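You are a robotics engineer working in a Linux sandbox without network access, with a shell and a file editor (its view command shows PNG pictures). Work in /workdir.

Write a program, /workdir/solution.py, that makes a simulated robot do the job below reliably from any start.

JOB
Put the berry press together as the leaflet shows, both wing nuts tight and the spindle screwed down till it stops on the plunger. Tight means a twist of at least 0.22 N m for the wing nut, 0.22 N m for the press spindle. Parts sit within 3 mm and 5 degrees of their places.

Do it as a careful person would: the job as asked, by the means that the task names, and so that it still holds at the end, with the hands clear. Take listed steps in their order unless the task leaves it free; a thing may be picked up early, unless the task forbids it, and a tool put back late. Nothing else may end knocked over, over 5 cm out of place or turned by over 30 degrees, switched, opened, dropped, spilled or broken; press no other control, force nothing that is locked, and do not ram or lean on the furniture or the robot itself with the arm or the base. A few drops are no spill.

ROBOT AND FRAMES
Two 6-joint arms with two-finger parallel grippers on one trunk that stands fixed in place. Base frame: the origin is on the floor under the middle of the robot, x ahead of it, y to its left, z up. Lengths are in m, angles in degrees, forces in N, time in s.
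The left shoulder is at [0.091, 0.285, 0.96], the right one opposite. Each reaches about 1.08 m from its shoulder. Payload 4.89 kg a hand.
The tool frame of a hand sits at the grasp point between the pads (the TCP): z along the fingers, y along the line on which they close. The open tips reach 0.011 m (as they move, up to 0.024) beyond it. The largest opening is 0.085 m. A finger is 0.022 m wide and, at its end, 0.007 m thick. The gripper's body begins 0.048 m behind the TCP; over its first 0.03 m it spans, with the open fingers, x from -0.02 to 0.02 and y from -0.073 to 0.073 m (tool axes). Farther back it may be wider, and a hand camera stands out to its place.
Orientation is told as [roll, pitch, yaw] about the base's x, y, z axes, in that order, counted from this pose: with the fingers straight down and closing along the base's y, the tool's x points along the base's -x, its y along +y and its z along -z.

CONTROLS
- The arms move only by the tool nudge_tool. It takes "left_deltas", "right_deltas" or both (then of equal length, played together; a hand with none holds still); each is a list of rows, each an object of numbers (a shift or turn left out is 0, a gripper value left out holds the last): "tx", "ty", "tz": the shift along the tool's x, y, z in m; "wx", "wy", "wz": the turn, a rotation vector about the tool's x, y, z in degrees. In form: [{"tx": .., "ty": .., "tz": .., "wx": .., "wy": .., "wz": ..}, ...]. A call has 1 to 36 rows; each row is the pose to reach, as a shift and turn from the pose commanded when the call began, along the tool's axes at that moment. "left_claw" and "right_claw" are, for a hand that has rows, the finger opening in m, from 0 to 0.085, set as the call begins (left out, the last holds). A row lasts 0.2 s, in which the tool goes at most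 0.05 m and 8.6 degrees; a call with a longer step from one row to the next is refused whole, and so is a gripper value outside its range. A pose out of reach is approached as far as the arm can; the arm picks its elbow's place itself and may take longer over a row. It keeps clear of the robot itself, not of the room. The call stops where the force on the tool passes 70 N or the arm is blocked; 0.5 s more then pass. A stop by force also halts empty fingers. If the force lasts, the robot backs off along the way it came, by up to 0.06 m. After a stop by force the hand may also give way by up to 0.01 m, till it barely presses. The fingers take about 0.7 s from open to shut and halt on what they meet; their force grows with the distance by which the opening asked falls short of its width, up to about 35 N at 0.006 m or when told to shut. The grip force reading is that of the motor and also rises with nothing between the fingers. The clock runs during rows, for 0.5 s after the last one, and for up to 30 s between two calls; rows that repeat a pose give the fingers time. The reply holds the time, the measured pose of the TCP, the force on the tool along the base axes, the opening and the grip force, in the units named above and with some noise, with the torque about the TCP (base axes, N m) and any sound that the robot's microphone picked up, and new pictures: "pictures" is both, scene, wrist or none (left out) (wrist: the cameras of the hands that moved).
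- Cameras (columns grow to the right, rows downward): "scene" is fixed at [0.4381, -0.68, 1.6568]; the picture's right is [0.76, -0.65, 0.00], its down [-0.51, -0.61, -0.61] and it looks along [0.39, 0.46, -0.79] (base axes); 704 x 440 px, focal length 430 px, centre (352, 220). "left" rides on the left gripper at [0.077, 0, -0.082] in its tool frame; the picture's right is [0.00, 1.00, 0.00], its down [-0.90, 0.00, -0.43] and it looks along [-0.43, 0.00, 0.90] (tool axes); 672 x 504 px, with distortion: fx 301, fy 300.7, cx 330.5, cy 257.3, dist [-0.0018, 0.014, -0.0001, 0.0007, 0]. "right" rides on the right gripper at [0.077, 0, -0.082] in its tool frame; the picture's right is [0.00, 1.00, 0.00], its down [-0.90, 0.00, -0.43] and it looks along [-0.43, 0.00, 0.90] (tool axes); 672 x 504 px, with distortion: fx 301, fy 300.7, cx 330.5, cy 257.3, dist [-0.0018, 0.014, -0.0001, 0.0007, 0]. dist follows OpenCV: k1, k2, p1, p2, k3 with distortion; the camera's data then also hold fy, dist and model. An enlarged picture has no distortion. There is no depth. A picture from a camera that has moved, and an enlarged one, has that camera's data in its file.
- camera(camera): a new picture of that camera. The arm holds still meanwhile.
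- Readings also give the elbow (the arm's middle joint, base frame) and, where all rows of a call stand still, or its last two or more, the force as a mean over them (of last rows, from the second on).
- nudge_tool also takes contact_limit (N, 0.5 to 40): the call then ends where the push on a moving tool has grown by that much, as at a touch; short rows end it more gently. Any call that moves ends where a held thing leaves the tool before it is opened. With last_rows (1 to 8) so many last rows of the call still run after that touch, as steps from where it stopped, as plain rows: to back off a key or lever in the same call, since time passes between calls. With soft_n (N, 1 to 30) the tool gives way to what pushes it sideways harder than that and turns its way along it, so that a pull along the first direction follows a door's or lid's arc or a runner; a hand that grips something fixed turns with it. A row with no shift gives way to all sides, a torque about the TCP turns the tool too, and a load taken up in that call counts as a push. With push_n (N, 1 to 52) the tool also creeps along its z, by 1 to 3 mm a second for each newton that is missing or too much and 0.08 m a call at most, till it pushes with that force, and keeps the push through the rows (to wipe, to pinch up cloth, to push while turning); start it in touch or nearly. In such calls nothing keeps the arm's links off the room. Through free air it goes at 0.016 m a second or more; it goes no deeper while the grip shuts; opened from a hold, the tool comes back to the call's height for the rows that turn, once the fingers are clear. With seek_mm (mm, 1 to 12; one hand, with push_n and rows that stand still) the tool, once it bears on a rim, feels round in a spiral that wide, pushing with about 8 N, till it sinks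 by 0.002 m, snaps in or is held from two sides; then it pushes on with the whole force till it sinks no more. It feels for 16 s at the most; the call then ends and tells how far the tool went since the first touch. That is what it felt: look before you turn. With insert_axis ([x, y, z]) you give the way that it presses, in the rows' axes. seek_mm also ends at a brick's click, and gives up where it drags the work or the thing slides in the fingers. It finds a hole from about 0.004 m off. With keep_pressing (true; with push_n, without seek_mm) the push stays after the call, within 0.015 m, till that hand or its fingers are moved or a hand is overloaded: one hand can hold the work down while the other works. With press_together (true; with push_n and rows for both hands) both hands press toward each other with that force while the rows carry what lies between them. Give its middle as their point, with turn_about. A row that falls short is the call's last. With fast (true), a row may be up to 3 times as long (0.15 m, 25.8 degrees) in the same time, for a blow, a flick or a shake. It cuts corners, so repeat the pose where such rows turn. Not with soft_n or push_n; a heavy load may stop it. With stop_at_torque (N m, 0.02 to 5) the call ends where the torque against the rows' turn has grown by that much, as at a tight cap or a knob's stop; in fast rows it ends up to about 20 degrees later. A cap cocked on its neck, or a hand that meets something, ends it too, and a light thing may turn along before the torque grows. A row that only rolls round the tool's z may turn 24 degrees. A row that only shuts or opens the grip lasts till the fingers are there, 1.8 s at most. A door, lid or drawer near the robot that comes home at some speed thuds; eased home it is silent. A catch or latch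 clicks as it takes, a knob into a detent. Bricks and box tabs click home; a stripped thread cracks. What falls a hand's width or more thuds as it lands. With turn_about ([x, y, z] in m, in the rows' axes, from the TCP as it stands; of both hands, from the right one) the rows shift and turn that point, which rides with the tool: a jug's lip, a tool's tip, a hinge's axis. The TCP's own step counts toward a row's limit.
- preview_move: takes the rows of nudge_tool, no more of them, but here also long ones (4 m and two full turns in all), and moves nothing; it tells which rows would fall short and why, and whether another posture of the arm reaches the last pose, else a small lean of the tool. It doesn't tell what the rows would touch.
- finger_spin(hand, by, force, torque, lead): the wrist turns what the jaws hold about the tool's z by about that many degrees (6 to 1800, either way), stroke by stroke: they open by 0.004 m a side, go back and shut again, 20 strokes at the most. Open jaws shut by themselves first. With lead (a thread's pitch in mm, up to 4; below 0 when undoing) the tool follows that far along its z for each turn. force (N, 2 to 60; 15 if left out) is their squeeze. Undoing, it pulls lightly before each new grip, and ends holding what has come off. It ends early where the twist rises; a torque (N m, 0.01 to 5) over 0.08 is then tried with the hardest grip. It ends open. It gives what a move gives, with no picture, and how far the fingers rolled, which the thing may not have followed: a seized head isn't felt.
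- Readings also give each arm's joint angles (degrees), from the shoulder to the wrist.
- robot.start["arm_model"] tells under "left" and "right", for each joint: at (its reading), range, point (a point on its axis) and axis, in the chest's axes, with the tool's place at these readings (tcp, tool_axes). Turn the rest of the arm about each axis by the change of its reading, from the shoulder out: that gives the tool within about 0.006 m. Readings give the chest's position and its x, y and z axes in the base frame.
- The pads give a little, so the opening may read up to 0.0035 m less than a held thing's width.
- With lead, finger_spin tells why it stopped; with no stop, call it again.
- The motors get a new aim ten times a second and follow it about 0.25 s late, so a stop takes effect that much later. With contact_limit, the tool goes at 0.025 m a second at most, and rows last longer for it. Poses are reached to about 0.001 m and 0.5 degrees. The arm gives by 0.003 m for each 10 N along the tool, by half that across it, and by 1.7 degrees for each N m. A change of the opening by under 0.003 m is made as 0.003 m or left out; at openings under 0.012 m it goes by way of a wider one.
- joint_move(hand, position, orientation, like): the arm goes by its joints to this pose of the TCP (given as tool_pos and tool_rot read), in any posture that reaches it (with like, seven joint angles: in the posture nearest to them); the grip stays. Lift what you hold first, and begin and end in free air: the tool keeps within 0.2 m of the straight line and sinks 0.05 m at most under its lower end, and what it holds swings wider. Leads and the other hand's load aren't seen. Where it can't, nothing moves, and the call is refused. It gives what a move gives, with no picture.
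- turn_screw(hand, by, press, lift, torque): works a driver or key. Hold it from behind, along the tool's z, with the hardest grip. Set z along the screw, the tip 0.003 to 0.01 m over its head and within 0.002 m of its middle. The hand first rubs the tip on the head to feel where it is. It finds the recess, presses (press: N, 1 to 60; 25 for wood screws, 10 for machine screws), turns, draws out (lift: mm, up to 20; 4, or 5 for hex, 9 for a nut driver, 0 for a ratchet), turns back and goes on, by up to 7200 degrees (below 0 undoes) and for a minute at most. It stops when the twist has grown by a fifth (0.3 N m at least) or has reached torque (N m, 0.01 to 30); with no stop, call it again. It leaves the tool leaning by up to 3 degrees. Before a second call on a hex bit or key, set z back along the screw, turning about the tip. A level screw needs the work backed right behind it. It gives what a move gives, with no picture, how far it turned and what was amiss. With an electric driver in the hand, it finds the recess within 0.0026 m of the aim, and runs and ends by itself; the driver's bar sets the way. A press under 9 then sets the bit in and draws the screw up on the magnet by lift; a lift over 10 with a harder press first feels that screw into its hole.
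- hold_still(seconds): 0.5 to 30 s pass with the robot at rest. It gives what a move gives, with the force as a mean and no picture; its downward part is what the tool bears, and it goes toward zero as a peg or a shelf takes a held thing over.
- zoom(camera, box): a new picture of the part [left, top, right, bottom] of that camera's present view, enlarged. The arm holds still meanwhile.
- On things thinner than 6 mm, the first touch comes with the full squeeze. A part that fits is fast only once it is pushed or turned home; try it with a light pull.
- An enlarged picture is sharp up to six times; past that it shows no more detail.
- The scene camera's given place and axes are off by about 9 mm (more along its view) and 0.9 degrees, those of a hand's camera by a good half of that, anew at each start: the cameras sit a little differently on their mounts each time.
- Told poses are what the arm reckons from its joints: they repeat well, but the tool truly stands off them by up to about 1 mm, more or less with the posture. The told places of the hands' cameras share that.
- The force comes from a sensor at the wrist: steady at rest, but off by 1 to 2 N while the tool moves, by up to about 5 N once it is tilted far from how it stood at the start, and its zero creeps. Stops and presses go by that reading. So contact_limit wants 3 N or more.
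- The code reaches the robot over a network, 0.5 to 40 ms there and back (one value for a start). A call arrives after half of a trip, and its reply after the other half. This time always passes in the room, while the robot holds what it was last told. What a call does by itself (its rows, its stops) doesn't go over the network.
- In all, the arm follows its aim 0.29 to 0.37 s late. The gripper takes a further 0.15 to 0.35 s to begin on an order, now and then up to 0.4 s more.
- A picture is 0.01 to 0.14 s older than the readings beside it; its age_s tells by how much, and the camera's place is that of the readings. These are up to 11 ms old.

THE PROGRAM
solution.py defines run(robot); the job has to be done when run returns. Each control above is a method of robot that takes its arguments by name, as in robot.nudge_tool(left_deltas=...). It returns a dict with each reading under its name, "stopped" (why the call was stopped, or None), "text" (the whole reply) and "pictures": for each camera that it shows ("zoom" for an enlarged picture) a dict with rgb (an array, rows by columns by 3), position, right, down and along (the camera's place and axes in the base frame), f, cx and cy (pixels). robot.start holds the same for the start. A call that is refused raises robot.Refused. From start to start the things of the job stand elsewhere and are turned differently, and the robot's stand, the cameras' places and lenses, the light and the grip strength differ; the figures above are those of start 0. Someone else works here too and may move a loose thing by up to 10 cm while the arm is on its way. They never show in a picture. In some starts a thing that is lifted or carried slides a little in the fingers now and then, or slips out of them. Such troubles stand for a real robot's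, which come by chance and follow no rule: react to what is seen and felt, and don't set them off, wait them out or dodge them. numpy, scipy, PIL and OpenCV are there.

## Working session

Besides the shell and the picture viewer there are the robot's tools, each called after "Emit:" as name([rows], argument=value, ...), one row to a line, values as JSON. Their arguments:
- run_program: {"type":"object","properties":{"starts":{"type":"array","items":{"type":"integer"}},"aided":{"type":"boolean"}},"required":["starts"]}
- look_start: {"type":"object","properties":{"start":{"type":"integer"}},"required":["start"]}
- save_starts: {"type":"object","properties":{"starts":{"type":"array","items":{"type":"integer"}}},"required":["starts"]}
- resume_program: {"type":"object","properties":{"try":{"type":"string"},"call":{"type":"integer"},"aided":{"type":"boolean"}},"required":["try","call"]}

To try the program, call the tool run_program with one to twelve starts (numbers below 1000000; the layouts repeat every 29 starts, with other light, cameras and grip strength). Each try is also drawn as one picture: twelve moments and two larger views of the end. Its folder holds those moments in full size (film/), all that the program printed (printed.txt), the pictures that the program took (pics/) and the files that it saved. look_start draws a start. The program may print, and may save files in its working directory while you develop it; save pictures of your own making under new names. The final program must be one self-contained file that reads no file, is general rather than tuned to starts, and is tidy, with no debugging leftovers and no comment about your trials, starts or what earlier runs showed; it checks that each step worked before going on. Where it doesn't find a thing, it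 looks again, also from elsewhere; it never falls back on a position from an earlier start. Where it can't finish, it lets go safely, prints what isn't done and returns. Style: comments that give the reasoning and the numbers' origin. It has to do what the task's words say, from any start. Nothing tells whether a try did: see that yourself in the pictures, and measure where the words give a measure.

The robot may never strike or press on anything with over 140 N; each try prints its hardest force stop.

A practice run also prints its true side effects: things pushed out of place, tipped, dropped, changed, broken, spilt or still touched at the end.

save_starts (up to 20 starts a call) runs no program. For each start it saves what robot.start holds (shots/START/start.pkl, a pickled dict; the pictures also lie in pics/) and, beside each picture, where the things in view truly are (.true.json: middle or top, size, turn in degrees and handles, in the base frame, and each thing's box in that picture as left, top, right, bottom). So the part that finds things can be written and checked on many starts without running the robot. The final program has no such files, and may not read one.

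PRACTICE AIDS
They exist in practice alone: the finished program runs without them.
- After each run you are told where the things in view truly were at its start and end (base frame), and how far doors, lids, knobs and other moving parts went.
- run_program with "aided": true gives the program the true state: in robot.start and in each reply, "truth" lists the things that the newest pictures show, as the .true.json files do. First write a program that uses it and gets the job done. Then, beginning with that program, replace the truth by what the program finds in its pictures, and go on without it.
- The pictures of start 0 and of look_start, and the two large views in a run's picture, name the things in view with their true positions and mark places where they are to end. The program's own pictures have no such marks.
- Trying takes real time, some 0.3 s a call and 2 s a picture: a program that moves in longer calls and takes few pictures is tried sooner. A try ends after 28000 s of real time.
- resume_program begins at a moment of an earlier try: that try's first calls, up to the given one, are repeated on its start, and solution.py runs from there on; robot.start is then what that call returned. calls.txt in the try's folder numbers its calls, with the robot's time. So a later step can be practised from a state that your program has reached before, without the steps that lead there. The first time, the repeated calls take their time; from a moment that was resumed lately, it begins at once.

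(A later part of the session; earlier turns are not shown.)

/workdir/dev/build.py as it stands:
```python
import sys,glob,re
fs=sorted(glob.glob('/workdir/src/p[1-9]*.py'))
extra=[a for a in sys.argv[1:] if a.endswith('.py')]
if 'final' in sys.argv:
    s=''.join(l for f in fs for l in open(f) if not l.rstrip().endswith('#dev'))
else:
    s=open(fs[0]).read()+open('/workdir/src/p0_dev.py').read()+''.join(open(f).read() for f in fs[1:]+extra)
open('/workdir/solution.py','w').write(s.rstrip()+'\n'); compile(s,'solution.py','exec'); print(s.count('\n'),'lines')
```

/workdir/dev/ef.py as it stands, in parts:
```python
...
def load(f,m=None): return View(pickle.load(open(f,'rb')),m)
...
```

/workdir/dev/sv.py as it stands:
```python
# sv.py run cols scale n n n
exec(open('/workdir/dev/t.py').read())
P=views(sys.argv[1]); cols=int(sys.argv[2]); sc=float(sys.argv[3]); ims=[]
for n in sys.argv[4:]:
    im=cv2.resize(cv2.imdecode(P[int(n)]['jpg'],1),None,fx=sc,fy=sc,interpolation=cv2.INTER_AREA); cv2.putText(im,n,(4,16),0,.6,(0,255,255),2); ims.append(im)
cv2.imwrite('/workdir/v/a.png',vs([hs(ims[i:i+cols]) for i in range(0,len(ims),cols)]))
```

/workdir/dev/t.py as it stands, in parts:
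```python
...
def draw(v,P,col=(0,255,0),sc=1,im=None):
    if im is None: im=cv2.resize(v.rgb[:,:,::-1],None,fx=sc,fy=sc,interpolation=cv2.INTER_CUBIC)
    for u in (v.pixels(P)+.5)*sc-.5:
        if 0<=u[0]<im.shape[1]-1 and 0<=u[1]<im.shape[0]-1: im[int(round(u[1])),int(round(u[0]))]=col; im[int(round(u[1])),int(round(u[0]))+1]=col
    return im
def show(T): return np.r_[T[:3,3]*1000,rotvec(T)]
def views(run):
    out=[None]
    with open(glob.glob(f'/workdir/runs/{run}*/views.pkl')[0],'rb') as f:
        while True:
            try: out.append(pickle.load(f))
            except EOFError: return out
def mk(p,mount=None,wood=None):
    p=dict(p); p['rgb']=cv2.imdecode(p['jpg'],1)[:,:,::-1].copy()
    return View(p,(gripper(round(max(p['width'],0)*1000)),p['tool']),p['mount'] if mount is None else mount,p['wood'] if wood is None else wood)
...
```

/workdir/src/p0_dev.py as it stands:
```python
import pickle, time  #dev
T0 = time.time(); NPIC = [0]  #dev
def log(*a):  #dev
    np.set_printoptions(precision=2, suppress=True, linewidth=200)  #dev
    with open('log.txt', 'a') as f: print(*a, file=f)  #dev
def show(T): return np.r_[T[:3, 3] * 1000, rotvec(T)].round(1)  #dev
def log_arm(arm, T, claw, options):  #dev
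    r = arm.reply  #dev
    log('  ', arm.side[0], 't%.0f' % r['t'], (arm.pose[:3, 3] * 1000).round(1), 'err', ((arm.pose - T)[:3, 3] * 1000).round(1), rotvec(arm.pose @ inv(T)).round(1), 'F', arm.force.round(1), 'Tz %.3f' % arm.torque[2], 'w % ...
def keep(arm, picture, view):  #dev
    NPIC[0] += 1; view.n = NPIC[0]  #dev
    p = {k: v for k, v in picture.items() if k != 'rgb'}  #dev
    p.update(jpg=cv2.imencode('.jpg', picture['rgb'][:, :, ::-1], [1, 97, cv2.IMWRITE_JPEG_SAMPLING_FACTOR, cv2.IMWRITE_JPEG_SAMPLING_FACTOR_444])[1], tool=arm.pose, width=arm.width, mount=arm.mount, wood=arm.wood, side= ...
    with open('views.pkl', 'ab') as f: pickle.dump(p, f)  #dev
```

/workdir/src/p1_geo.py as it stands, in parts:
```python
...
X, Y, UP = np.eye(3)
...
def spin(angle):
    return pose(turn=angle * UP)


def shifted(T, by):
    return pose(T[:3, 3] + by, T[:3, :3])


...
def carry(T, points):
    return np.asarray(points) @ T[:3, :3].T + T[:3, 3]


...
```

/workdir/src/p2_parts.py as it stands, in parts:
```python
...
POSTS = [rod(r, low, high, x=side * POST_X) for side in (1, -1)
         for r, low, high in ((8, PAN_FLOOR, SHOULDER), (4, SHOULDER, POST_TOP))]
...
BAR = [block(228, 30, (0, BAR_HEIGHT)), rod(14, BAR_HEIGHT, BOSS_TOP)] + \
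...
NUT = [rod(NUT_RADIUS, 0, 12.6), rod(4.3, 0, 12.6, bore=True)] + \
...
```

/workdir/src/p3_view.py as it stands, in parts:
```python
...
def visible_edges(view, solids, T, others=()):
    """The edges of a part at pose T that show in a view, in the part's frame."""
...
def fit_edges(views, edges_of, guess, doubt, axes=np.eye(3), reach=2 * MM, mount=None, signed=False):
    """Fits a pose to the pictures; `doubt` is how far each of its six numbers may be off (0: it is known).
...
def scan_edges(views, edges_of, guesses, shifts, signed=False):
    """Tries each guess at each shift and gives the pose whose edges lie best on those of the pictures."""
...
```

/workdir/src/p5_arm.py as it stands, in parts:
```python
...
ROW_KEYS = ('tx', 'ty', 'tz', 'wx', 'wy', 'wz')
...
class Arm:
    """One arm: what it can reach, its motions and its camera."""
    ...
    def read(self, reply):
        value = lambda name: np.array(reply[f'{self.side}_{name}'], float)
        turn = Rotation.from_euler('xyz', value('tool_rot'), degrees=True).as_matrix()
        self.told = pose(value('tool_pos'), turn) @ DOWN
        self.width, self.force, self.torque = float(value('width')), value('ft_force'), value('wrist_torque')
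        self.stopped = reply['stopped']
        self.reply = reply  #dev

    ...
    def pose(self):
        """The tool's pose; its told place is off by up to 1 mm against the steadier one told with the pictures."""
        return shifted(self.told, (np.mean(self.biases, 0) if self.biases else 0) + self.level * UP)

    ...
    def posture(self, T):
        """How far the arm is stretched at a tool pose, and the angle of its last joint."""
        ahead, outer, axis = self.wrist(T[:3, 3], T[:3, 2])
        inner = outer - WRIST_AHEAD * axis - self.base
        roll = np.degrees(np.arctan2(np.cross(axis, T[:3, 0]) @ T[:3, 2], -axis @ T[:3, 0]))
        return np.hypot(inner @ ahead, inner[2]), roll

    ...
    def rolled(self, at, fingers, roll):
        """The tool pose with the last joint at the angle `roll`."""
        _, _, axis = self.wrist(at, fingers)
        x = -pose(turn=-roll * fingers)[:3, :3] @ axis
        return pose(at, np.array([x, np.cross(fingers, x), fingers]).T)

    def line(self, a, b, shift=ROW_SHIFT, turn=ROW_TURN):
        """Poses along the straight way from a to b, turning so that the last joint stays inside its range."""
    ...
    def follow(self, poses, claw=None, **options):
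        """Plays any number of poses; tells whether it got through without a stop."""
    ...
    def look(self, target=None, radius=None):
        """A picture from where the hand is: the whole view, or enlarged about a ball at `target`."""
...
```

View /workdir/runs/013_start22/film.png

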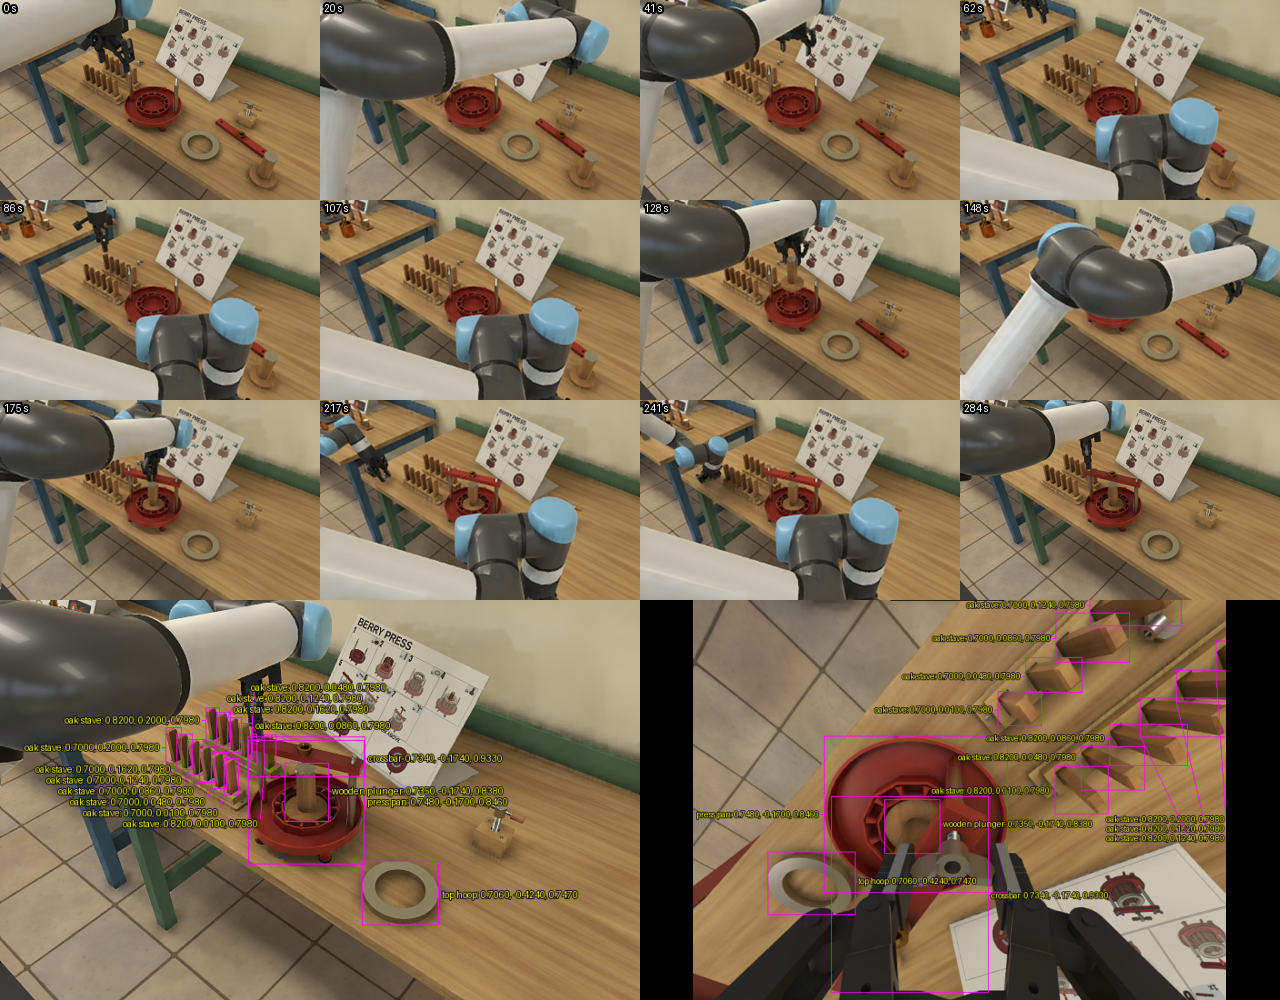

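```bash
cd /workdir; python dev/sv.py 013 3 0.7 45 46 47 48 49 50; python -c "
import pickle,numpy as np
np.set_printoptions(precision=4,suppress=True)
d=pickle.load(open('runs/013_start22/things.pkl','rb'));print(d['pan']); print(d['crossbar'])"; head -30 runs/013_start22/log.txt | cut -c1-150 | grep -v "^  "; grep -n -A25 "^rack" runs/013_start22/log.txt | grep -v stave | cut -c1-150
```

```text
[[-0.2984 -0.9544  0.      0.7336]
 [ 0.9544 -0.2984  0.     -0.1749]
 [ 0.      0.      1.      0.7393]
 [ 0.      0.      0.      1.    ]]
[[-0.2984 -0.9544  0.      0.7336]
 [ 0.9544 -0.2984  0.     -0.1749]
 [ 0.      0.      1.      0.9193]
 [ 0.      0.      0.      1.    ]]
cal 9 [ 728.6 -178.4  738.2    0.     0.1   17.2] 0.94
cal 10 [ 735.9 -181.   740.6   -0.     0.1   17.1] 0.8
cal 11 [ 739.8 -174.2  738.1    0.     0.1   17.1] 0.98
cal 12 [ 739.5 -174.5  741.5   -0.     0.1   17.1] 0.97
cal 13 [ 734.9 -168.2  741.2    0.2   -0.    17.1] 0.79
cal 14 [ 727.6 -172.5  738.2    0.     0.1   17.1] 0.97
calibrated right [ 733.6 -174.9  739.3    0.     0.    17.4] 0.85 [ 1.1  -5.08 -3.84 -0.01  0.13 -0.2 ]
45:rack [820.3 103.8 740.9   0.    0.   89.7] 0.8495702005730659
46-pan [ 733.6 -174.9  739.3    0.     0.   107.4] [-118. -118.    0.] [118. 118.  57.]
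47-table [  0.    0.  739.3   0.    0.    0. ] [ 592. -874.  -60.] [1198.  458.    0.]
48-leaflet 1 [  0.    0.  739.3   0.    0.    0. ] [ 958. -382.    0.] [1172.   96.  260.]
49:rack 0 [820.3 103.8 739.3   0.    0.   89.7] [-114.  -20.    0.] [114.  20.  26.]
50:rack 1 [700.3 104.6 739.3   0.    0.   89.6] [-114.  -20.    0.] [114.  20.  26.]
63-hoop [ 706.  -424.   739.3    0.     0.     0. ] [-69. -69.   0.] [69. 69. 15.]
64-plunger [ 722.  -658.   739.3    0.     0.     0. ] [-44. -44.   0.] [44. 44. 16.]
65-crossbar [ 836.  -522.   739.3    0.     0.    78. ] [-114.  -15.    0.] [114.  15.  14.]
66-spindle [ 926.  -500.   748.3    0.     0.    90. ] [-7. -7.  0.] [ 7.  7. 74.]
67-block [ 926.  -500.   739.3    0.     0.     0. ] [-26. -26.   0.] [26. 26. 45.]
68-wing nut 0 [ 852.  -456.   748.3   90.     0.     0. ] [-9. -9.  0.] [ 9.  9. 13.]
69-wing nut 1 [984.  140.  748.3  90.    0.    0. ] [-9. -9.  0.] [ 9.  9. 13.]
70-   l t106 [420.4 619.7 938.5] err [ 0.4 -0.3 -1.4] [-0.2  0.2  0. ] F [ 0.  -0.7 -0.2] Tz -0.020 w 85.3    
71-   r t110 [ 758.3 -671.   944.5] err [ 0.2 -0.1 -0.5] [-0.1 -0.1  0.1] F [-0.2 -0.5  0.2] Tz -0.010 w 85.3 c85   
72-locate plunger 28 [ 722.  -658.   739.3    0.     0.     0. ] [ 722.6 -658.6  738.9    0.     0.     0.7] 0.9
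73-PLAN plunger [  0.    0.  116.  127.3 127.3  -0. ] [ 733.6 -174.9  779.3    0.     0.   107.4]
74-   r t113 [ 722.4 -659.4  895.1] err [-0.2 -0.8  0.2] [ 0.1  0.2 -0.1] F [ 0.3 -0.2  0.4] Tz 0.000 w 50.4 c50   
75-refit plunger 29 [ 722.9 -658.7  738.1    0.     0.     0.1] 0.84
```

View /workdir/v/a.png

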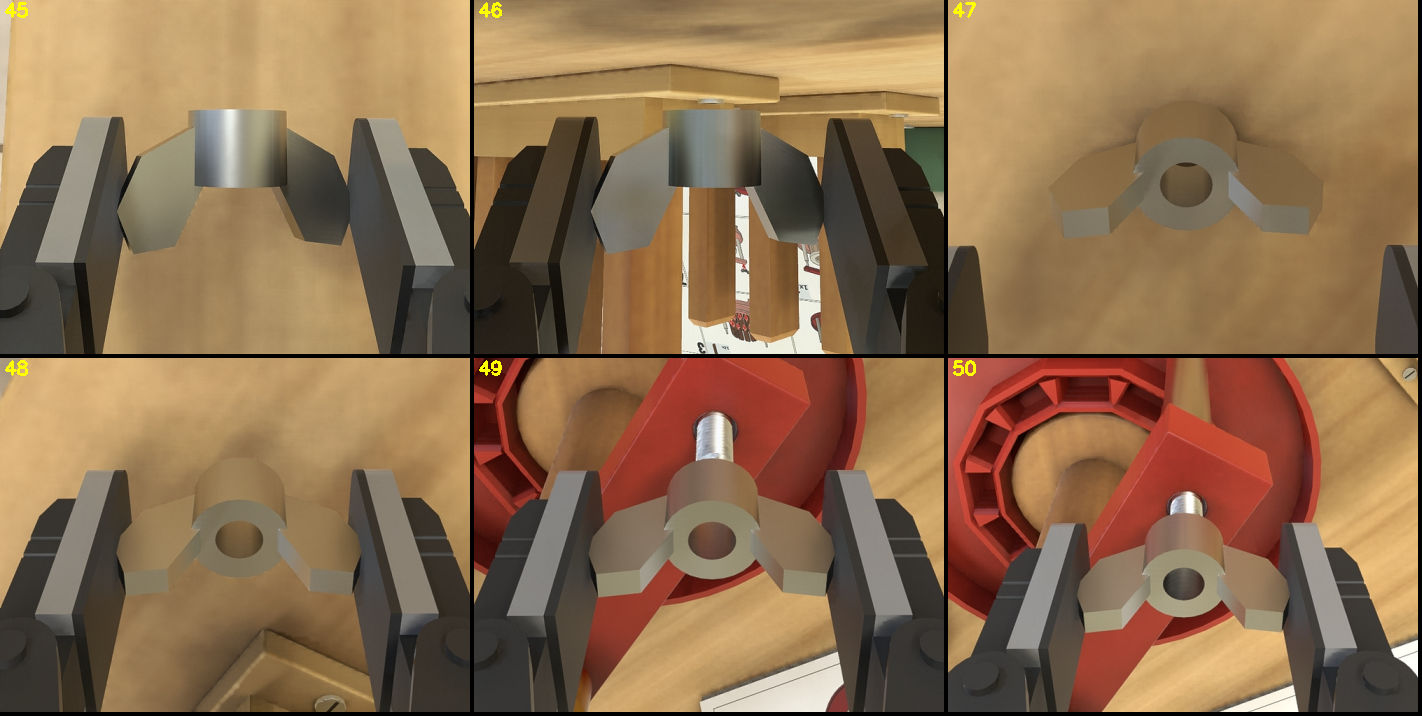

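```bash
cd /workdir; cat > dev/xr.py <<'E'
def raw(arm, rows, claw=None, **o):
    call = {f'{arm.side}_deltas': [dict(zip(ROW_KEYS, map(float, r))) for r in rows]}
    if claw is not None: call[f'{arm.side}_claw'] = claw
    arm.read(arm.robot.nudge_tool(**call, **o)); log_arm(arm, arm.pose, claw, str(o) + ' roll %.0f' % arm.posture(arm.pose)[1] + ' T' + str(arm.torque))
def rolls(by, dz=0, step=20, rest=1):
    n = int(np.ceil(abs(by) / step))
    r = [(0, 0, dz * k / n, 0, 0, by * k / n) for k in range(1, n + 1)]
    return r + r[-1:] * rest
E
cat > dev/x3.py <<'E'
def run(robot):
    R = Arm(robot, 'right'); R.look(); log(list(robot.start.keys()))
    raw(R, [(0,0,0,0,0,0)] * 3)
    for k in range(3): raw(R, [(0,0,.0015,0,0,0)] * 3)
    log(R.reply['text'])
    raw(R, rolls(-170), push_n=5); log(R.reply['text'])
    for k in range(3):
        raw(R, rolls(90), push_n=5); log(R.reply['text'][:300])
    raw(R, [(0,0,-.002,0,0,0)] * 3)
    raw(R, [(0,0,-.002,0,0,0)] * 3)
    raw(R, [(0,0,.002,0,0,0)] * 3)
    R.look(R.pose[:3,3] - .02*UP, .04)
E
python dev/build.py dev/xr.py dev/x3.py
```

```text
1213 lines
```

Emit:
resume_program(try="013_start22", call=154)

```text
start 22: the program ran to its end; ended at 299 s after 13 calls; force stops 0; side effects: press nut is still touched; picture: runs/014_start22/film.png
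truly, at the start (base frame, m): press pan middle [0.748, -0.17, 0.846], turned 107.0 degrees; oak stave middle [0.7, 0.2, 0.798], turned -90.0 degrees; oak stave middle [0.7, 0.162, 0.798], turned -90.0 degrees; oak stave middle [0.7, 0.124, 0.798], turned -90.0 degrees; oak stave middle [0.7, 0.086, 0.798], turned -90.0 degrees; oak stave middle [0.7, 0.048, 0.798], turned -90.0 degrees; oak stave middle [0.7, 0.01, 0.798], turned -90.0 degrees; oak stave middle [0.82, 0.2, 0.798], turned -90.0 degrees; oak stave middle [0.82, 0.162, 0.798], turned -90.0 degrees; oak stave middle [0.82, 0.124, 0.798], turned -90.0 degrees; oak stave middle [0.82, 0.086, 0.798], turned -90.0 degrees; oak stave middle [0.82, 0.048, 0.798], turned -90.0 degrees; oak stave middle [0.82, 0.01, 0.798], turned -90.0 degrees; wooden plunger middle [0.723, -0.658, 0.798], turned 34.0 degrees; top hoop middle [0.706, -0.424, 0.747], turned -97.0 degrees; crossbar middle [0.838, -0.523, 0.753], turned -101.0 degrees
truly, at the end (base frame, m): press pan middle [0.748, -0.17, 0.846], turned 107.0 degrees; oak stave middle [0.7, 0.2, 0.798], turned -90.0 degrees; oak stave middle [0.7, 0.162, 0.798], turned -90.0 degrees; oak stave middle [0.7, 0.124, 0.798], turned -90.0 degrees; oak stave middle [0.7, 0.086, 0.798], turned -90.0 degrees; oak stave middle [0.7, 0.048, 0.798], turned -90.0 degrees; oak stave middle [0.7, 0.01, 0.798], turned -90.0 degrees; oak stave middle [0.82, 0.2, 0.798], turned -90.0 degrees; oak stave middle [0.82, 0.162, 0.798], turned -90.0 degrees; oak stave middle [0.82, 0.124, 0.798], turned -90.0 degrees; oak stave middle [0.82, 0.086, 0.798], turned -90.0 degrees; oak stave middle [0.82, 0.048, 0.798], turned -90.0 degrees; oak stave middle [0.82, 0.01, 0.798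], turned -90.0 degrees; wooden plunger middle [0.735, -0.174, 0.838], turned 142.0 degrees; top hoop middle [0.706, -0.424, 0.747], turned -97.0 degrees; crossbar middle [0.734, -0.174, 0.933], turned -73.0 degrees
```

```bash
cd /workdir; cut -c1-900 runs/014_start22/log.txt
```

```text
['stopped', 'text', 't', 'left_tool_pos', 'left_tool_rot', 'left_ft_force', 'left_wrist_torque', 'left_width', 'left_gripper_force', 'left_joint angles', 'left_elbow', 'right_tool_pos', 'right_tool_rot', 'right_ft_force', 'right_wrist_torque', 'right_width', 'right_gripper_force', 'right_joint angles', 'right_elbow', 'chest position', 'chest axes', '2.85 times; it has an f, cx and cy of its own', 'pictures', 'arm_model']
   r t285 [704.2 -81.8 977.4] err [0. 0. 0.] [0. 0. 0.] F [ 0.1 -0.2 -0.6] Tz -0.030 w 43.7  {} roll -60 T[ 0.   -0.03 -0.03]  
   r t286 [704.2 -81.6 976. ] err [0. 0. 0.] [0. 0. 0.] F [ 0.2 -0.4 -0.5] Tz -0.020 w 43.7  {} roll -60 T[ 0.05  0.01 -0.02]  
   r t288 [704.2 -81.9 974.3] err [0. 0. 0.] [0. 0. 0.] F [ 0.1  0.  -0.3] Tz -0.030 w 43.7  {} roll -60 T[ 0.01 -0.03 -0.03]  
   r t289 [704.4 -81.7 973.3] err [0. 0. 0.] [0. 0. 0.] F [ 0.1  0.1 -0.2] Tz 0.000 w 43.7  {} roll -60 T[-0.01 -0.02  0.  ]  
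t: 289.0
left_tool_pos: [0.4198, 0.6209, 0.9414]
left_tool_rot: [0.0, 0.0, -0.2]
left_ft_force: [-0.2, -0.2, 0.4]
left_mean force: [-0.38, -0.18, 0.31]
left_wrist_torque: [0.04, -0.02, 0.0]
left_width: 0.0543
left_gripper_force: 0.1
left_joint angles: [-48.2, -6.5, 0.0, 126.9, 120.4, 90.0, -48.3]
left_elbow: [0.033, 0.379, 1.3821]
right_tool_pos: [0.7039, -0.0809, 0.9734]
right_tool_rot: [0.2, -1.5, -42.9]
right_ft_force: [0.1, 0.1, -0.2]
right_mean force: [-0.06, -0.02, -0.15]
right_wrist_torque: [-0.01, -0.02, 0.0]
right_width: 0.0437
right_gripper_force: 39.7
right_joint angles: [17.6, 33.4, 0.0, 71.6, 105.8, 91.2, 60.4]
right_elbow: [0.2808, -0.3428, 1.3151]
right joints allow a turn about the tool's z of: [110.0, -230.0]
chest position: [-0.0, 0.0, 0.9599]
chest axes: [[1.0, 0.0, 0.0], [0.0, 1.0, 0.0], [0.0, 0.0, 1.0]]
   r t290 [705.1 -81.8 966.8] err [0. 0. 0.] [0. 0. 0.] F [0.4 0.1 0.4] Tz 0.010 w 16.9  {'push_n': 5} roll -0 T[0.1  0.   0.01] stopped in row 5 (right hand): the held thing left the tool; the commanded pose is now the measured one 
t: 290.5
left_tool_pos: [0.4198, 0.6209, 0.9414]
left_tool_rot: [0.0, 0.0, -0.2]
left_ft_force: [-0.4, 0.0, 0.3]
left_wrist_torque: [0.01, -0.04, -0.01]
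left_width: 0.0543
left_gripper_force: 0.0
left_joint angles: [-48.2, -6.5, 0.0, 127.0, 120.4, 90.0, -48.3]
left_elbow: [0.033, 0.379, 1.3821]
right_tool_pos: [0.7046, -0.081, 0.9669]
right_tool_rot: [-1.1, -0.8, 17.3]
right_ft_force: [0.4, 0.1, 0.4]
right_wrist_torque: [0.1, 0.0, 0.01]
right_width: 0.0169
right_gripper_force: 27.1
right_joint angles: [17.5, 33.7, 0.0, 72.0, 106.6, 91.1, 0.2]
right_elbow: [0.2829, -0.3418, 1.3136]
right joints allow a turn about the tool's z of: [170.0, -170.0]
chest position: [-0.0, 0.0, 0.9599]
chest axes: [[1.0, 0.0, 0.0], [0.0, 1.0, 0.0], [0.0, 0.0, 1.0]]
stopped in row 5 (right hand): the held thing left the tool; the commanded pose is now the measured one
   r t292 [705.1 -81.8 966.4] err [0. 0. 0.] [0. 0. 0.] F [1.  0.2 4.5] Tz 0.030 w 16.9  {'push_n': 5} roll -91 T[-0.11  0.19  0.03]  
t: 292.3
left_tool_pos: [0.4197, 0.6209, 0.9415]
left_tool_rot: [0.0, 0.0, -0.2]
left_ft_force: [-0.5, -0.2, 0.3]
left_wrist_torque: [0.04, -0.05, 0.0]
left_width: 0.0543
left_gripper_force: 0.0
left_joint angles: [-48.1, -6.5, 0.0, 126.9, 120.4, 90.0, -48.3]
left_elbow: [0.033, 0.379, 1.3821]
right
   r t294 [704.8 -81.9 965.8] err [0. 0. 0.] [0. 0. 0.] F [0.1 3.6 3.5] Tz 0.040 w 16.9  {'push_n': 5} roll -175 T[0.06 0.05 0.04]  
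t: 294.0
left_tool_pos: [0.4197, 0.621, 0.9414]
left_tool_rot: [-0.1, 0.0, -0.2]
left_ft_force: [-0.7, -0.3, 0.5]
left_wrist_torque: [0.06, -0.09, 0.0]
left_width: 0.0543
left_gripper_force: 0.1
left_joint angles: [-48.2, -6.5, 0.0, 126.9, 120.4, 90.0, -48.3]
left_elbow: [0.033, 0.379, 1.3821]
right
   r t295 [704.8 -81.9 965.8] err [0. 0. 0.] [0. 0. 0.] F [0.1 3.2 3.5] Tz 0.030 w 16.9  {'push_n': 5} roll -175 T[0.12 0.05 0.03]  
t: 294.8
left_tool_pos: [0.4197, 0.621, 0.9414]
left_tool_rot: [-0.1, 0.0, -0.2]
left_ft_force: [-0.5, 0.0, 0.4]
left_wrist_torque: [0.01, -0.05, 0.0]
left_width: 0.0543
left_gripper_force: 0.0
left_joint angles: [-48.2, -6.5, 0.0, 126.9, 120.4, 90.0, -48.3]
left_elbow: [0.033, 0.379, 1.3821]
right_
   r t296 [704.8 -82.  965.8] err [0. 0. 0.] [0. 0. 0.] F [-0.7  5.6  0.1] Tz 0.040 w 16.9  {} roll -175 T[0.11 0.03 0.04]  
   r t297 [704.8 -82.  965.8] err [0. 0. 0.] [0. 0. 0.] F [-0.4  5.9 -3.7] Tz 0.040 w 16.9  {} roll -175 T[ 0.13 -0.04  0.04]  
   r t299 [704.8 -82.  965.7] err [0. 0. 0.] [0. 0. 0.] F [-0.9  6.   0. ] Tz 0.030 w 16.9  {} roll -175 T[0.07 0.01 0.03]  
```

```bash
cd /workdir; python dev/sv.py 014 2 1 1 2; ls runs/014_start22 runs/014_start22/film
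```

```text
runs/014_start22:
calls.txt
film
film.png
log.txt
pics
printed.txt
solution.py
views.pkl

runs/014_start22/film:
00_0s.png
01_20s.png
02_41s.png
03_62s.png
04_86s.png
05_113s.png
06_128s.png
07_157s.png
08_189s.png
09_229s.png
10_255s.png
11_299s.png
```

View /workdir/v/a.png

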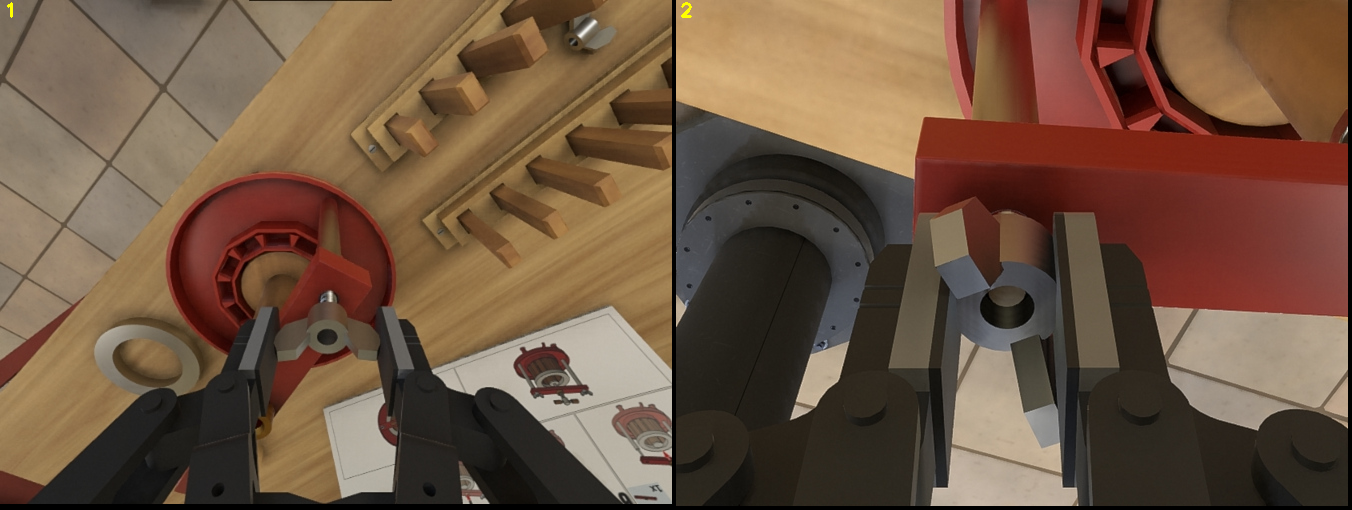

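```bash
cd /workdir; cat > dev/u1.py <<'E'
exec(open('/workdir/dev/t.py').read())
P=views('014'); mount=np.array([1.1e-3,-5.08e-3,-3.84e-3,-.01,.13,-.2])
v=mk(P[2],mount,np.array([.3,.6])); print(show(P[2]['tool']))
pan=pickle.load(open('runs/013_start22/things.pkl','rb'))['pan']
g=pan@pose([.097,0,.205])
e=lambda v,T:visible_edges(v,NUT,T)
T=scan_edges([v],e,[g@spin(a) for a in range(0,180,4)],np.array([[0,0,z*.0005] for z in range(-24,16)]))
print(show(T)); T,q,_=fit_edges([v],e,T,[.0003,.0003,.002,1,1,3]); print(show(T),q)
im=draw(v,carry(T,e(v,T)[0]),sc=2)
im=draw(v,carry(pan,visible_edges(v,POSTS,pan)[0]),(255,0,255),2,im)
im=draw(v,carry(pan@pose([0,0,.18]),visible_edges(v,BAR,pan@pose([0,0,.18]))[0]),(255,255,0),2,im)
cv2.imwrite('v/a.png',im[100:950,300:1200])
E
python dev/u1.py
```

```text
[704.68 -82.16 965.81 176.    34.04   1.5 ]
[704.67 -82.37 940.32   0.     0.   111.36]
[704.68 -82.49 940.54   0.12  -0.07 111.37] 0.8125
```

View /workdir/v/a.png

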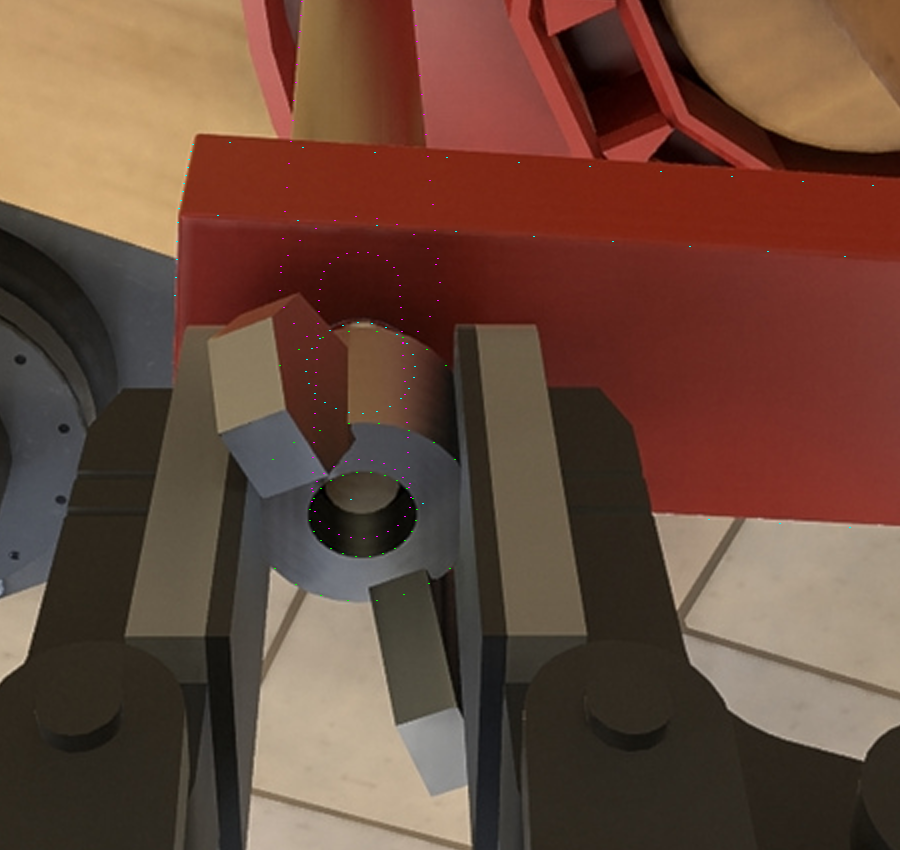

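```bash
cd /workdir; cat > dev/x3.py <<'E'
def run(robot):
    R = Arm(robot, 'right'); R.look(); ax = np.array([.7046,-.0823,0])
    def about(by, dz=0, step=20, **o):
        T = R.pose; n = int(np.ceil(abs(by) / step))
        R.follow([pose(ax + dz * k / n * UP, -by * k / n * UP) @ shifted(T, -ax) for k in range(1, n + 1)], **o); log('roll', R.posture(R.pose)[1], R.torque, R.reply.get('right_mean force'))
    about(-160); about(-60)
    R.look(R.pose[:3,3] - .02*UP, .04)
    for k in range(9):
        raw(R, [(0,0,.0015,0,0,0)] * 3)
        if R.force[2] > 3: break
    R.look(R.pose[:3,3] - .02*UP, .04)
    for k in range(4):
        about(80, push_n=4)
    R.look(R.pose[:3,3] - .02*UP, .04)
    raw(R, [(0,0,-.002,0,0,0)] * 3)
    raw(R, [(0,0,-.002,0,0,0)] * 3)
    raw(R, [(0,0,.002,0,0,0)] * 3)
    raw(R, [(0,0,0,0,0,0)] * 5, .056)
    R.look(R.pose[:3,3] - .02*UP, .04)
E
python dev/build.py dev/xr.py dev/x3.py
```

```text
1220 lines
```

Emit:
resume_program(try="013_start22", call=154)

```text
start 22: the program ran to its end; ended at 310 s after 22 calls; force stops 0; side effects: none; picture: runs/015_start22/film.png
truly, at the start (base frame, m): press pan middle [0.748, -0.17, 0.846], turned 107.0 degrees; oak stave middle [0.7, 0.2, 0.798], turned -90.0 degrees; oak stave middle [0.7, 0.162, 0.798], turned -90.0 degrees; oak stave middle [0.7, 0.124, 0.798], turned -90.0 degrees; oak stave middle [0.7, 0.086, 0.798], turned -90.0 degrees; oak stave middle [0.7, 0.048, 0.798], turned -90.0 degrees; oak stave middle [0.7, 0.01, 0.798], turned -90.0 degrees; oak stave middle [0.82, 0.2, 0.798], turned -90.0 degrees; oak stave middle [0.82, 0.162, 0.798], turned -90.0 degrees; oak stave middle [0.82, 0.124, 0.798], turned -90.0 degrees; oak stave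 middle [0.82, 0.086, 0.798], turned -90.0 degrees; oak stave middle [0.82, 0.048, 0.798], turned -90.0 degrees; oak stave middle [0.82, 0.01, 0.798], turned -90.0 degrees; wooden plunger middle [0.723, -0.658, 0.798], turned 34.0 degrees; top hoop middle [0.706, -0.424, 0.747], turned -97.0 degrees; crossbar middle [0.838, -0.523, 0.753], turned -101.0 degrees
truly, at the end (base frame, m): press pan middle [0.748, -0.17, 0.846], turned 107.0 degrees; oak stave middle [0.7, 0.2, 0.798], turned -90.0 degrees; oak stave middle [0.7, 0.162, 0.798], turned -90.0 degrees; oak stave middle [0.7, 0.124, 0.798], turned -90.0 degrees; oak stave middle [0.7, 0.086, 0.798], turned -90.0 degrees; oak stave middle [0.7, 0.048, 0.798], turned -90.0 degrees; oak stave middle [0.7, 0.01, 0.798], turned -90.0 degrees; oak stave middle [0.82, 0.2, 0.798], turned -90.0 degrees; oak stave middle [0.82, 0.162, 0.798], turned -90.0 degrees; oak stave middle [0.82, 0.124, 0.798], turned -90.0 degrees; oak stave middle [0.82, 0.086, 0.798], turned -90.0 degrees; oak stave middle [0.82, 0.048, 0.798], turned -90.0 degrees; oak stave middle [0.82, 0.01, 0.798], turned -90.0 degrees; wooden plunger middle [0.735, -0.174, 0.838], turned 142.0 degrees; top hoop middle [0.706, -0.424, 0.747], turned -97.0 degrees; crossbar middle [0.734, -0.174, 0.933], turned -73.0 degrees
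```

```bash
cd /workdir; cut -c1-250 runs/015_start22/log.txt; python dev/sv.py 015 2 0.8 2 3 4 5
```

```text
   r t286 [704.8 -83.  977.9] err [-0.2  0.   0.8] [0.  0.1 0. ] F [-0.3 -0.1  0.1] Tz -0.020 w 43.7    
roll 100.6113162135271 [-0.02 -0.13 -0.02] None
   r t288 [705.5 -82.9 977.9] err [ 0.2 -0.4  0. ] [ 0.1 -0.  -0.2] F [ 1.  -0.6  0.5] Tz -0.010 w 43.7    
roll 160.04481721775431 [ 0.05 -0.01 -0.01] None
   r t289 [706.  -82.8 975.9] err [0. 0. 0.] [0. 0. 0.] F [2.1 0.4 0.7] Tz -0.010 w 43.7  {} roll 160 T[ 0.06 -0.08 -0.01]  
   r t290 [705.6 -82.4 974.8] err [0. 0. 0.] [0. 0. 0.] F [3.6 2.1 1.4] Tz -0.010 w 43.7  {} roll 160 T[ 0.08 -0.12 -0.01]  
   r t292 [706.  -82.4 974. ] err [0. 0. 0.] [0. 0. 0.] F [4.  1.4 2.2] Tz -0.010 w 43.7  {} roll 161 T[ 0.13 -0.13 -0.01]  
   r t293 [706.  -82.3 971.9] err [0. 0. 0.] [0. 0. 0.] F [0.6 0.3 0.3] Tz 0.000 w 43.7  {} roll 160 T[-0.02 -0.03  0.  ]  
   r t294 [705.7 -82.2 969.9] err [0. 0. 0.] [0. 0. 0.] F [0.2 1.2 0. ] Tz -0.010 w 43.7  {} roll 160 T[ 0.04 -0.06 -0.01]  
   r t295 [705.7 -82.2 969.9] err [0. 0. 0.] [0. 0. 0.] F [2.6 2.3 2.3] Tz -0.010 w 43.7  {} roll 160 T[ 0.02 -0.01 -0.01]  
   r t297 [705.7 -82.2 969.9] err [0. 0. 0.] [0. 0. 0.] F [2.  2.2 4.1] Tz -0.010 w 43.7  {} roll 160 T[ 0.02 -0.04 -0.01]  
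   r t298 [705.1 -83.  969.5] err [ 0.3  0.4 -0.3] [-0.1 -0.  -0. ] F [2.1 2.  3.7] Tz 0.010 w 43.7  {'push_n': 4}  
roll 80.74013651743739 [ 0.11 -0.06  0.01] None
   r t300 [704.3 -82.6 969.1] err [ 0.3  0.3 -0.4] [ 0.1 -0.3  0.1] F [5.1 4.7 3.4] Tz 0.030 w 43.7  {'push_n': 4}  
roll 0.4483616795161713 [0.03 0.04 0.03] None
   r t302 [704.5 -81.8 968.8] err [ 0.2  0.3 -0.3] [ 0.   0.1 -0.1] F [4.4 4.1 5.5] Tz 0.050 w 43.7  {'push_n': 4}  
roll -80.23513976324986 [ 0.11 -0.13  0.05] None
   r t303 [705.3 -81.7 968.7] err [ 0.2  0.4 -0.1] [-0.1  0.1 -0.1] F [4.6 5.1 2.4] Tz 0.030 w 43.7  {'push_n': 4}  
roll -160.07899397068368 [ 0.09 -0.15  0.03] None
   r t305 [705.5 -81.8 968.7] err [0. 0. 0.] [0. 0. 0.] F [5.  5.2 0.8] Tz 0.020 w 43.7  {} roll -160 T[ 0.11 -0.13  0.02]  
   r t306 [705.5 -81.8 968.7] err [0. 0. 0.] [0. 0. 0.] F [ 5.2  5.8 -3.4] Tz 0.020 w 43.7  {} roll -160 T[ 0.06 -0.18  0.02]  
   r t307 [705.5 -81.9 968.7] err [0. 0. 0.] [0. 0. 0.] F [ 5.6  5.8 -0.7] Tz 0.020 w 43.7  {} roll -160 T[ 0.01 -0.04  0.02]  
   r t310 [705.5 -81.8 968.7] err [0. 0. 0.] [0. 0. 0.] F [ 0.  -0.2 -0.3] Tz -0.010 w 55.9 c56 {} roll -160 T[ 0.02 -0.03 -0.01]  
```

View /workdir/v/a.png

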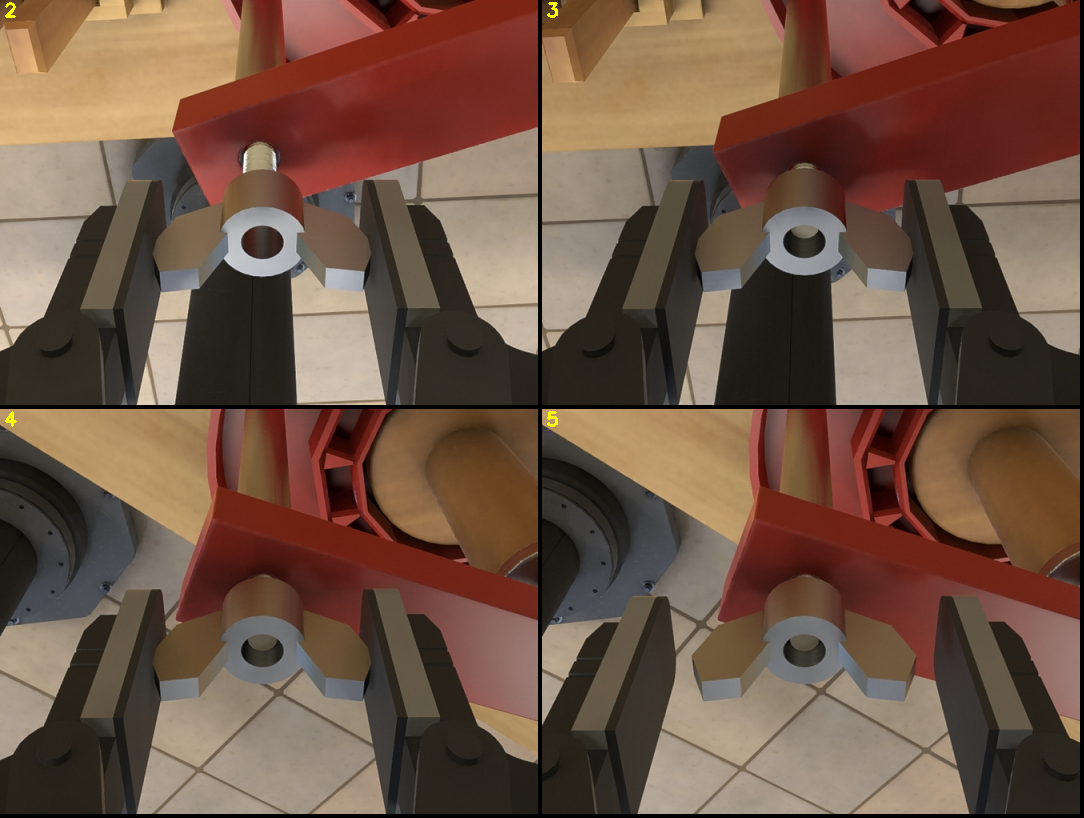

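```bash
cd /workdir; tail -2 runs/015_start22/calls.txt; cat > dev/x3.py <<'E'
def run(robot):
    R = Arm(robot, 'right'); R.look(); ax = np.array([.7046,-.0823,.9677])
    r0 = R.posture(R.pose)[1] + 180
    for k in range(18):
        R.follow(R.line(R.pose, R.rolled(ax, -UP, r0), turn=8), .056)
        raw(R, [(0,0,0,0,0,0)], 0)
        raw(R, rolls(180, .000625, 10), stop_at_torque=.1)
        ax[2] -= .000625
        if R.stopped: break
        raw(R, [(0,0,0,0,0,0)], .056)
    log(R.reply['text'])
    R.look(R.pose[:3,3] - .02*UP, .04)
    for k in range(25):
        raw(R, rolls(3, rest=2))
        if R.torque[2] > .5 or R.width < .04: break
    R.look(R.pose[:3,3] - .02*UP, .04)
    raw(R, [(0,0,0,0,0,0)], .056)
    R.look(R.pose[:3,3] - .02*UP, .04)
E
python dev/build.py dev/xr.py dev/x3.py
```

```text
175 309.6 s nudge_tool
176 309.6 s zoom
1219 lines
```

Emit:
resume_program(try="015_start22", call=176)

```text
start 22: the program ran to its end; ended at 506 s after 78 calls; force stops 0; side effects: none; picture: runs/016_start22/film.png
truly, at the start (base frame, m): press pan middle [0.748, -0.17, 0.846], turned 107.0 degrees; oak stave middle [0.7, 0.2, 0.798], turned -90.0 degrees; oak stave middle [0.7, 0.162, 0.798], turned -90.0 degrees; oak stave middle [0.7, 0.124, 0.798], turned -90.0 degrees; oak stave middle [0.7, 0.086, 0.798], turned -90.0 degrees; oak stave middle [0.7, 0.048, 0.798], turned -90.0 degrees; oak stave middle [0.7, 0.01, 0.798], turned -90.0 degrees; oak stave middle [0.82, 0.2, 0.798], turned -90.0 degrees; oak stave middle [0.82, 0.162, 0.798], turned -90.0 degrees; oak stave middle [0.82, 0.124, 0.798], turned -90.0 degrees; oak stave middle [0.82, 0.086, 0.798], turned -90.0 degrees; oak stave middle [0.82,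 0.048, 0.798], turned -90.0 degrees; oak stave middle [0.82, 0.01, 0.798], turned -90.0 degrees; wooden plunger middle [0.723, -0.658, 0.798], turned 34.0 degrees; top hoop middle [0.706, -0.424, 0.747], turned -97.0 degrees; crossbar middle [0.838, -0.523, 0.753], turned -101.0 degrees
truly, at the end (base frame, m): press pan middle [0.748, -0.17, 0.846], turned 107.0 degrees; oak stave middle [0.7, 0.2, 0.798], turned -90.0 degrees; oak stave middle [0.7, 0.162, 0.798], turned -90.0 degrees; oak stave middle [0.7, 0.124, 0.798], turned -90.0 degrees; oak stave middle [0.7, 0.086, 0.798], turned -90.0 degrees; oak stave middle [0.7, 0.048, 0.798], turned -90.0 degrees; oak stave middle [0.7, 0.01, 0.798], turned -90.0 degrees; oak stave middle [0.82, 0.2, 0.798], turned -90.0 degrees; oak stave middle [0.82, 0.162, 0.798], turned -90.0 degrees; oak stave middle [0.82, 0.124, 0.798], turned -90.0 degrees; oak stave middle [0.82, 0.086, 0.798], turned -90.0 degrees; oak stave middle [0.82, 0.048, 0.798], turned -90.0 degrees; oak stave middle [0.82, 0.01, 0.798], turned -90.0 degrees; wooden plunger middle [0.735, -0.174, 0.838], turned 142.0 degrees; top hoop middle [0.706, -0.424, 0.747], turned -97.0 degrees; crossbar middle [0.734, -0.174, 0.933], turned -73.0 degrees
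```

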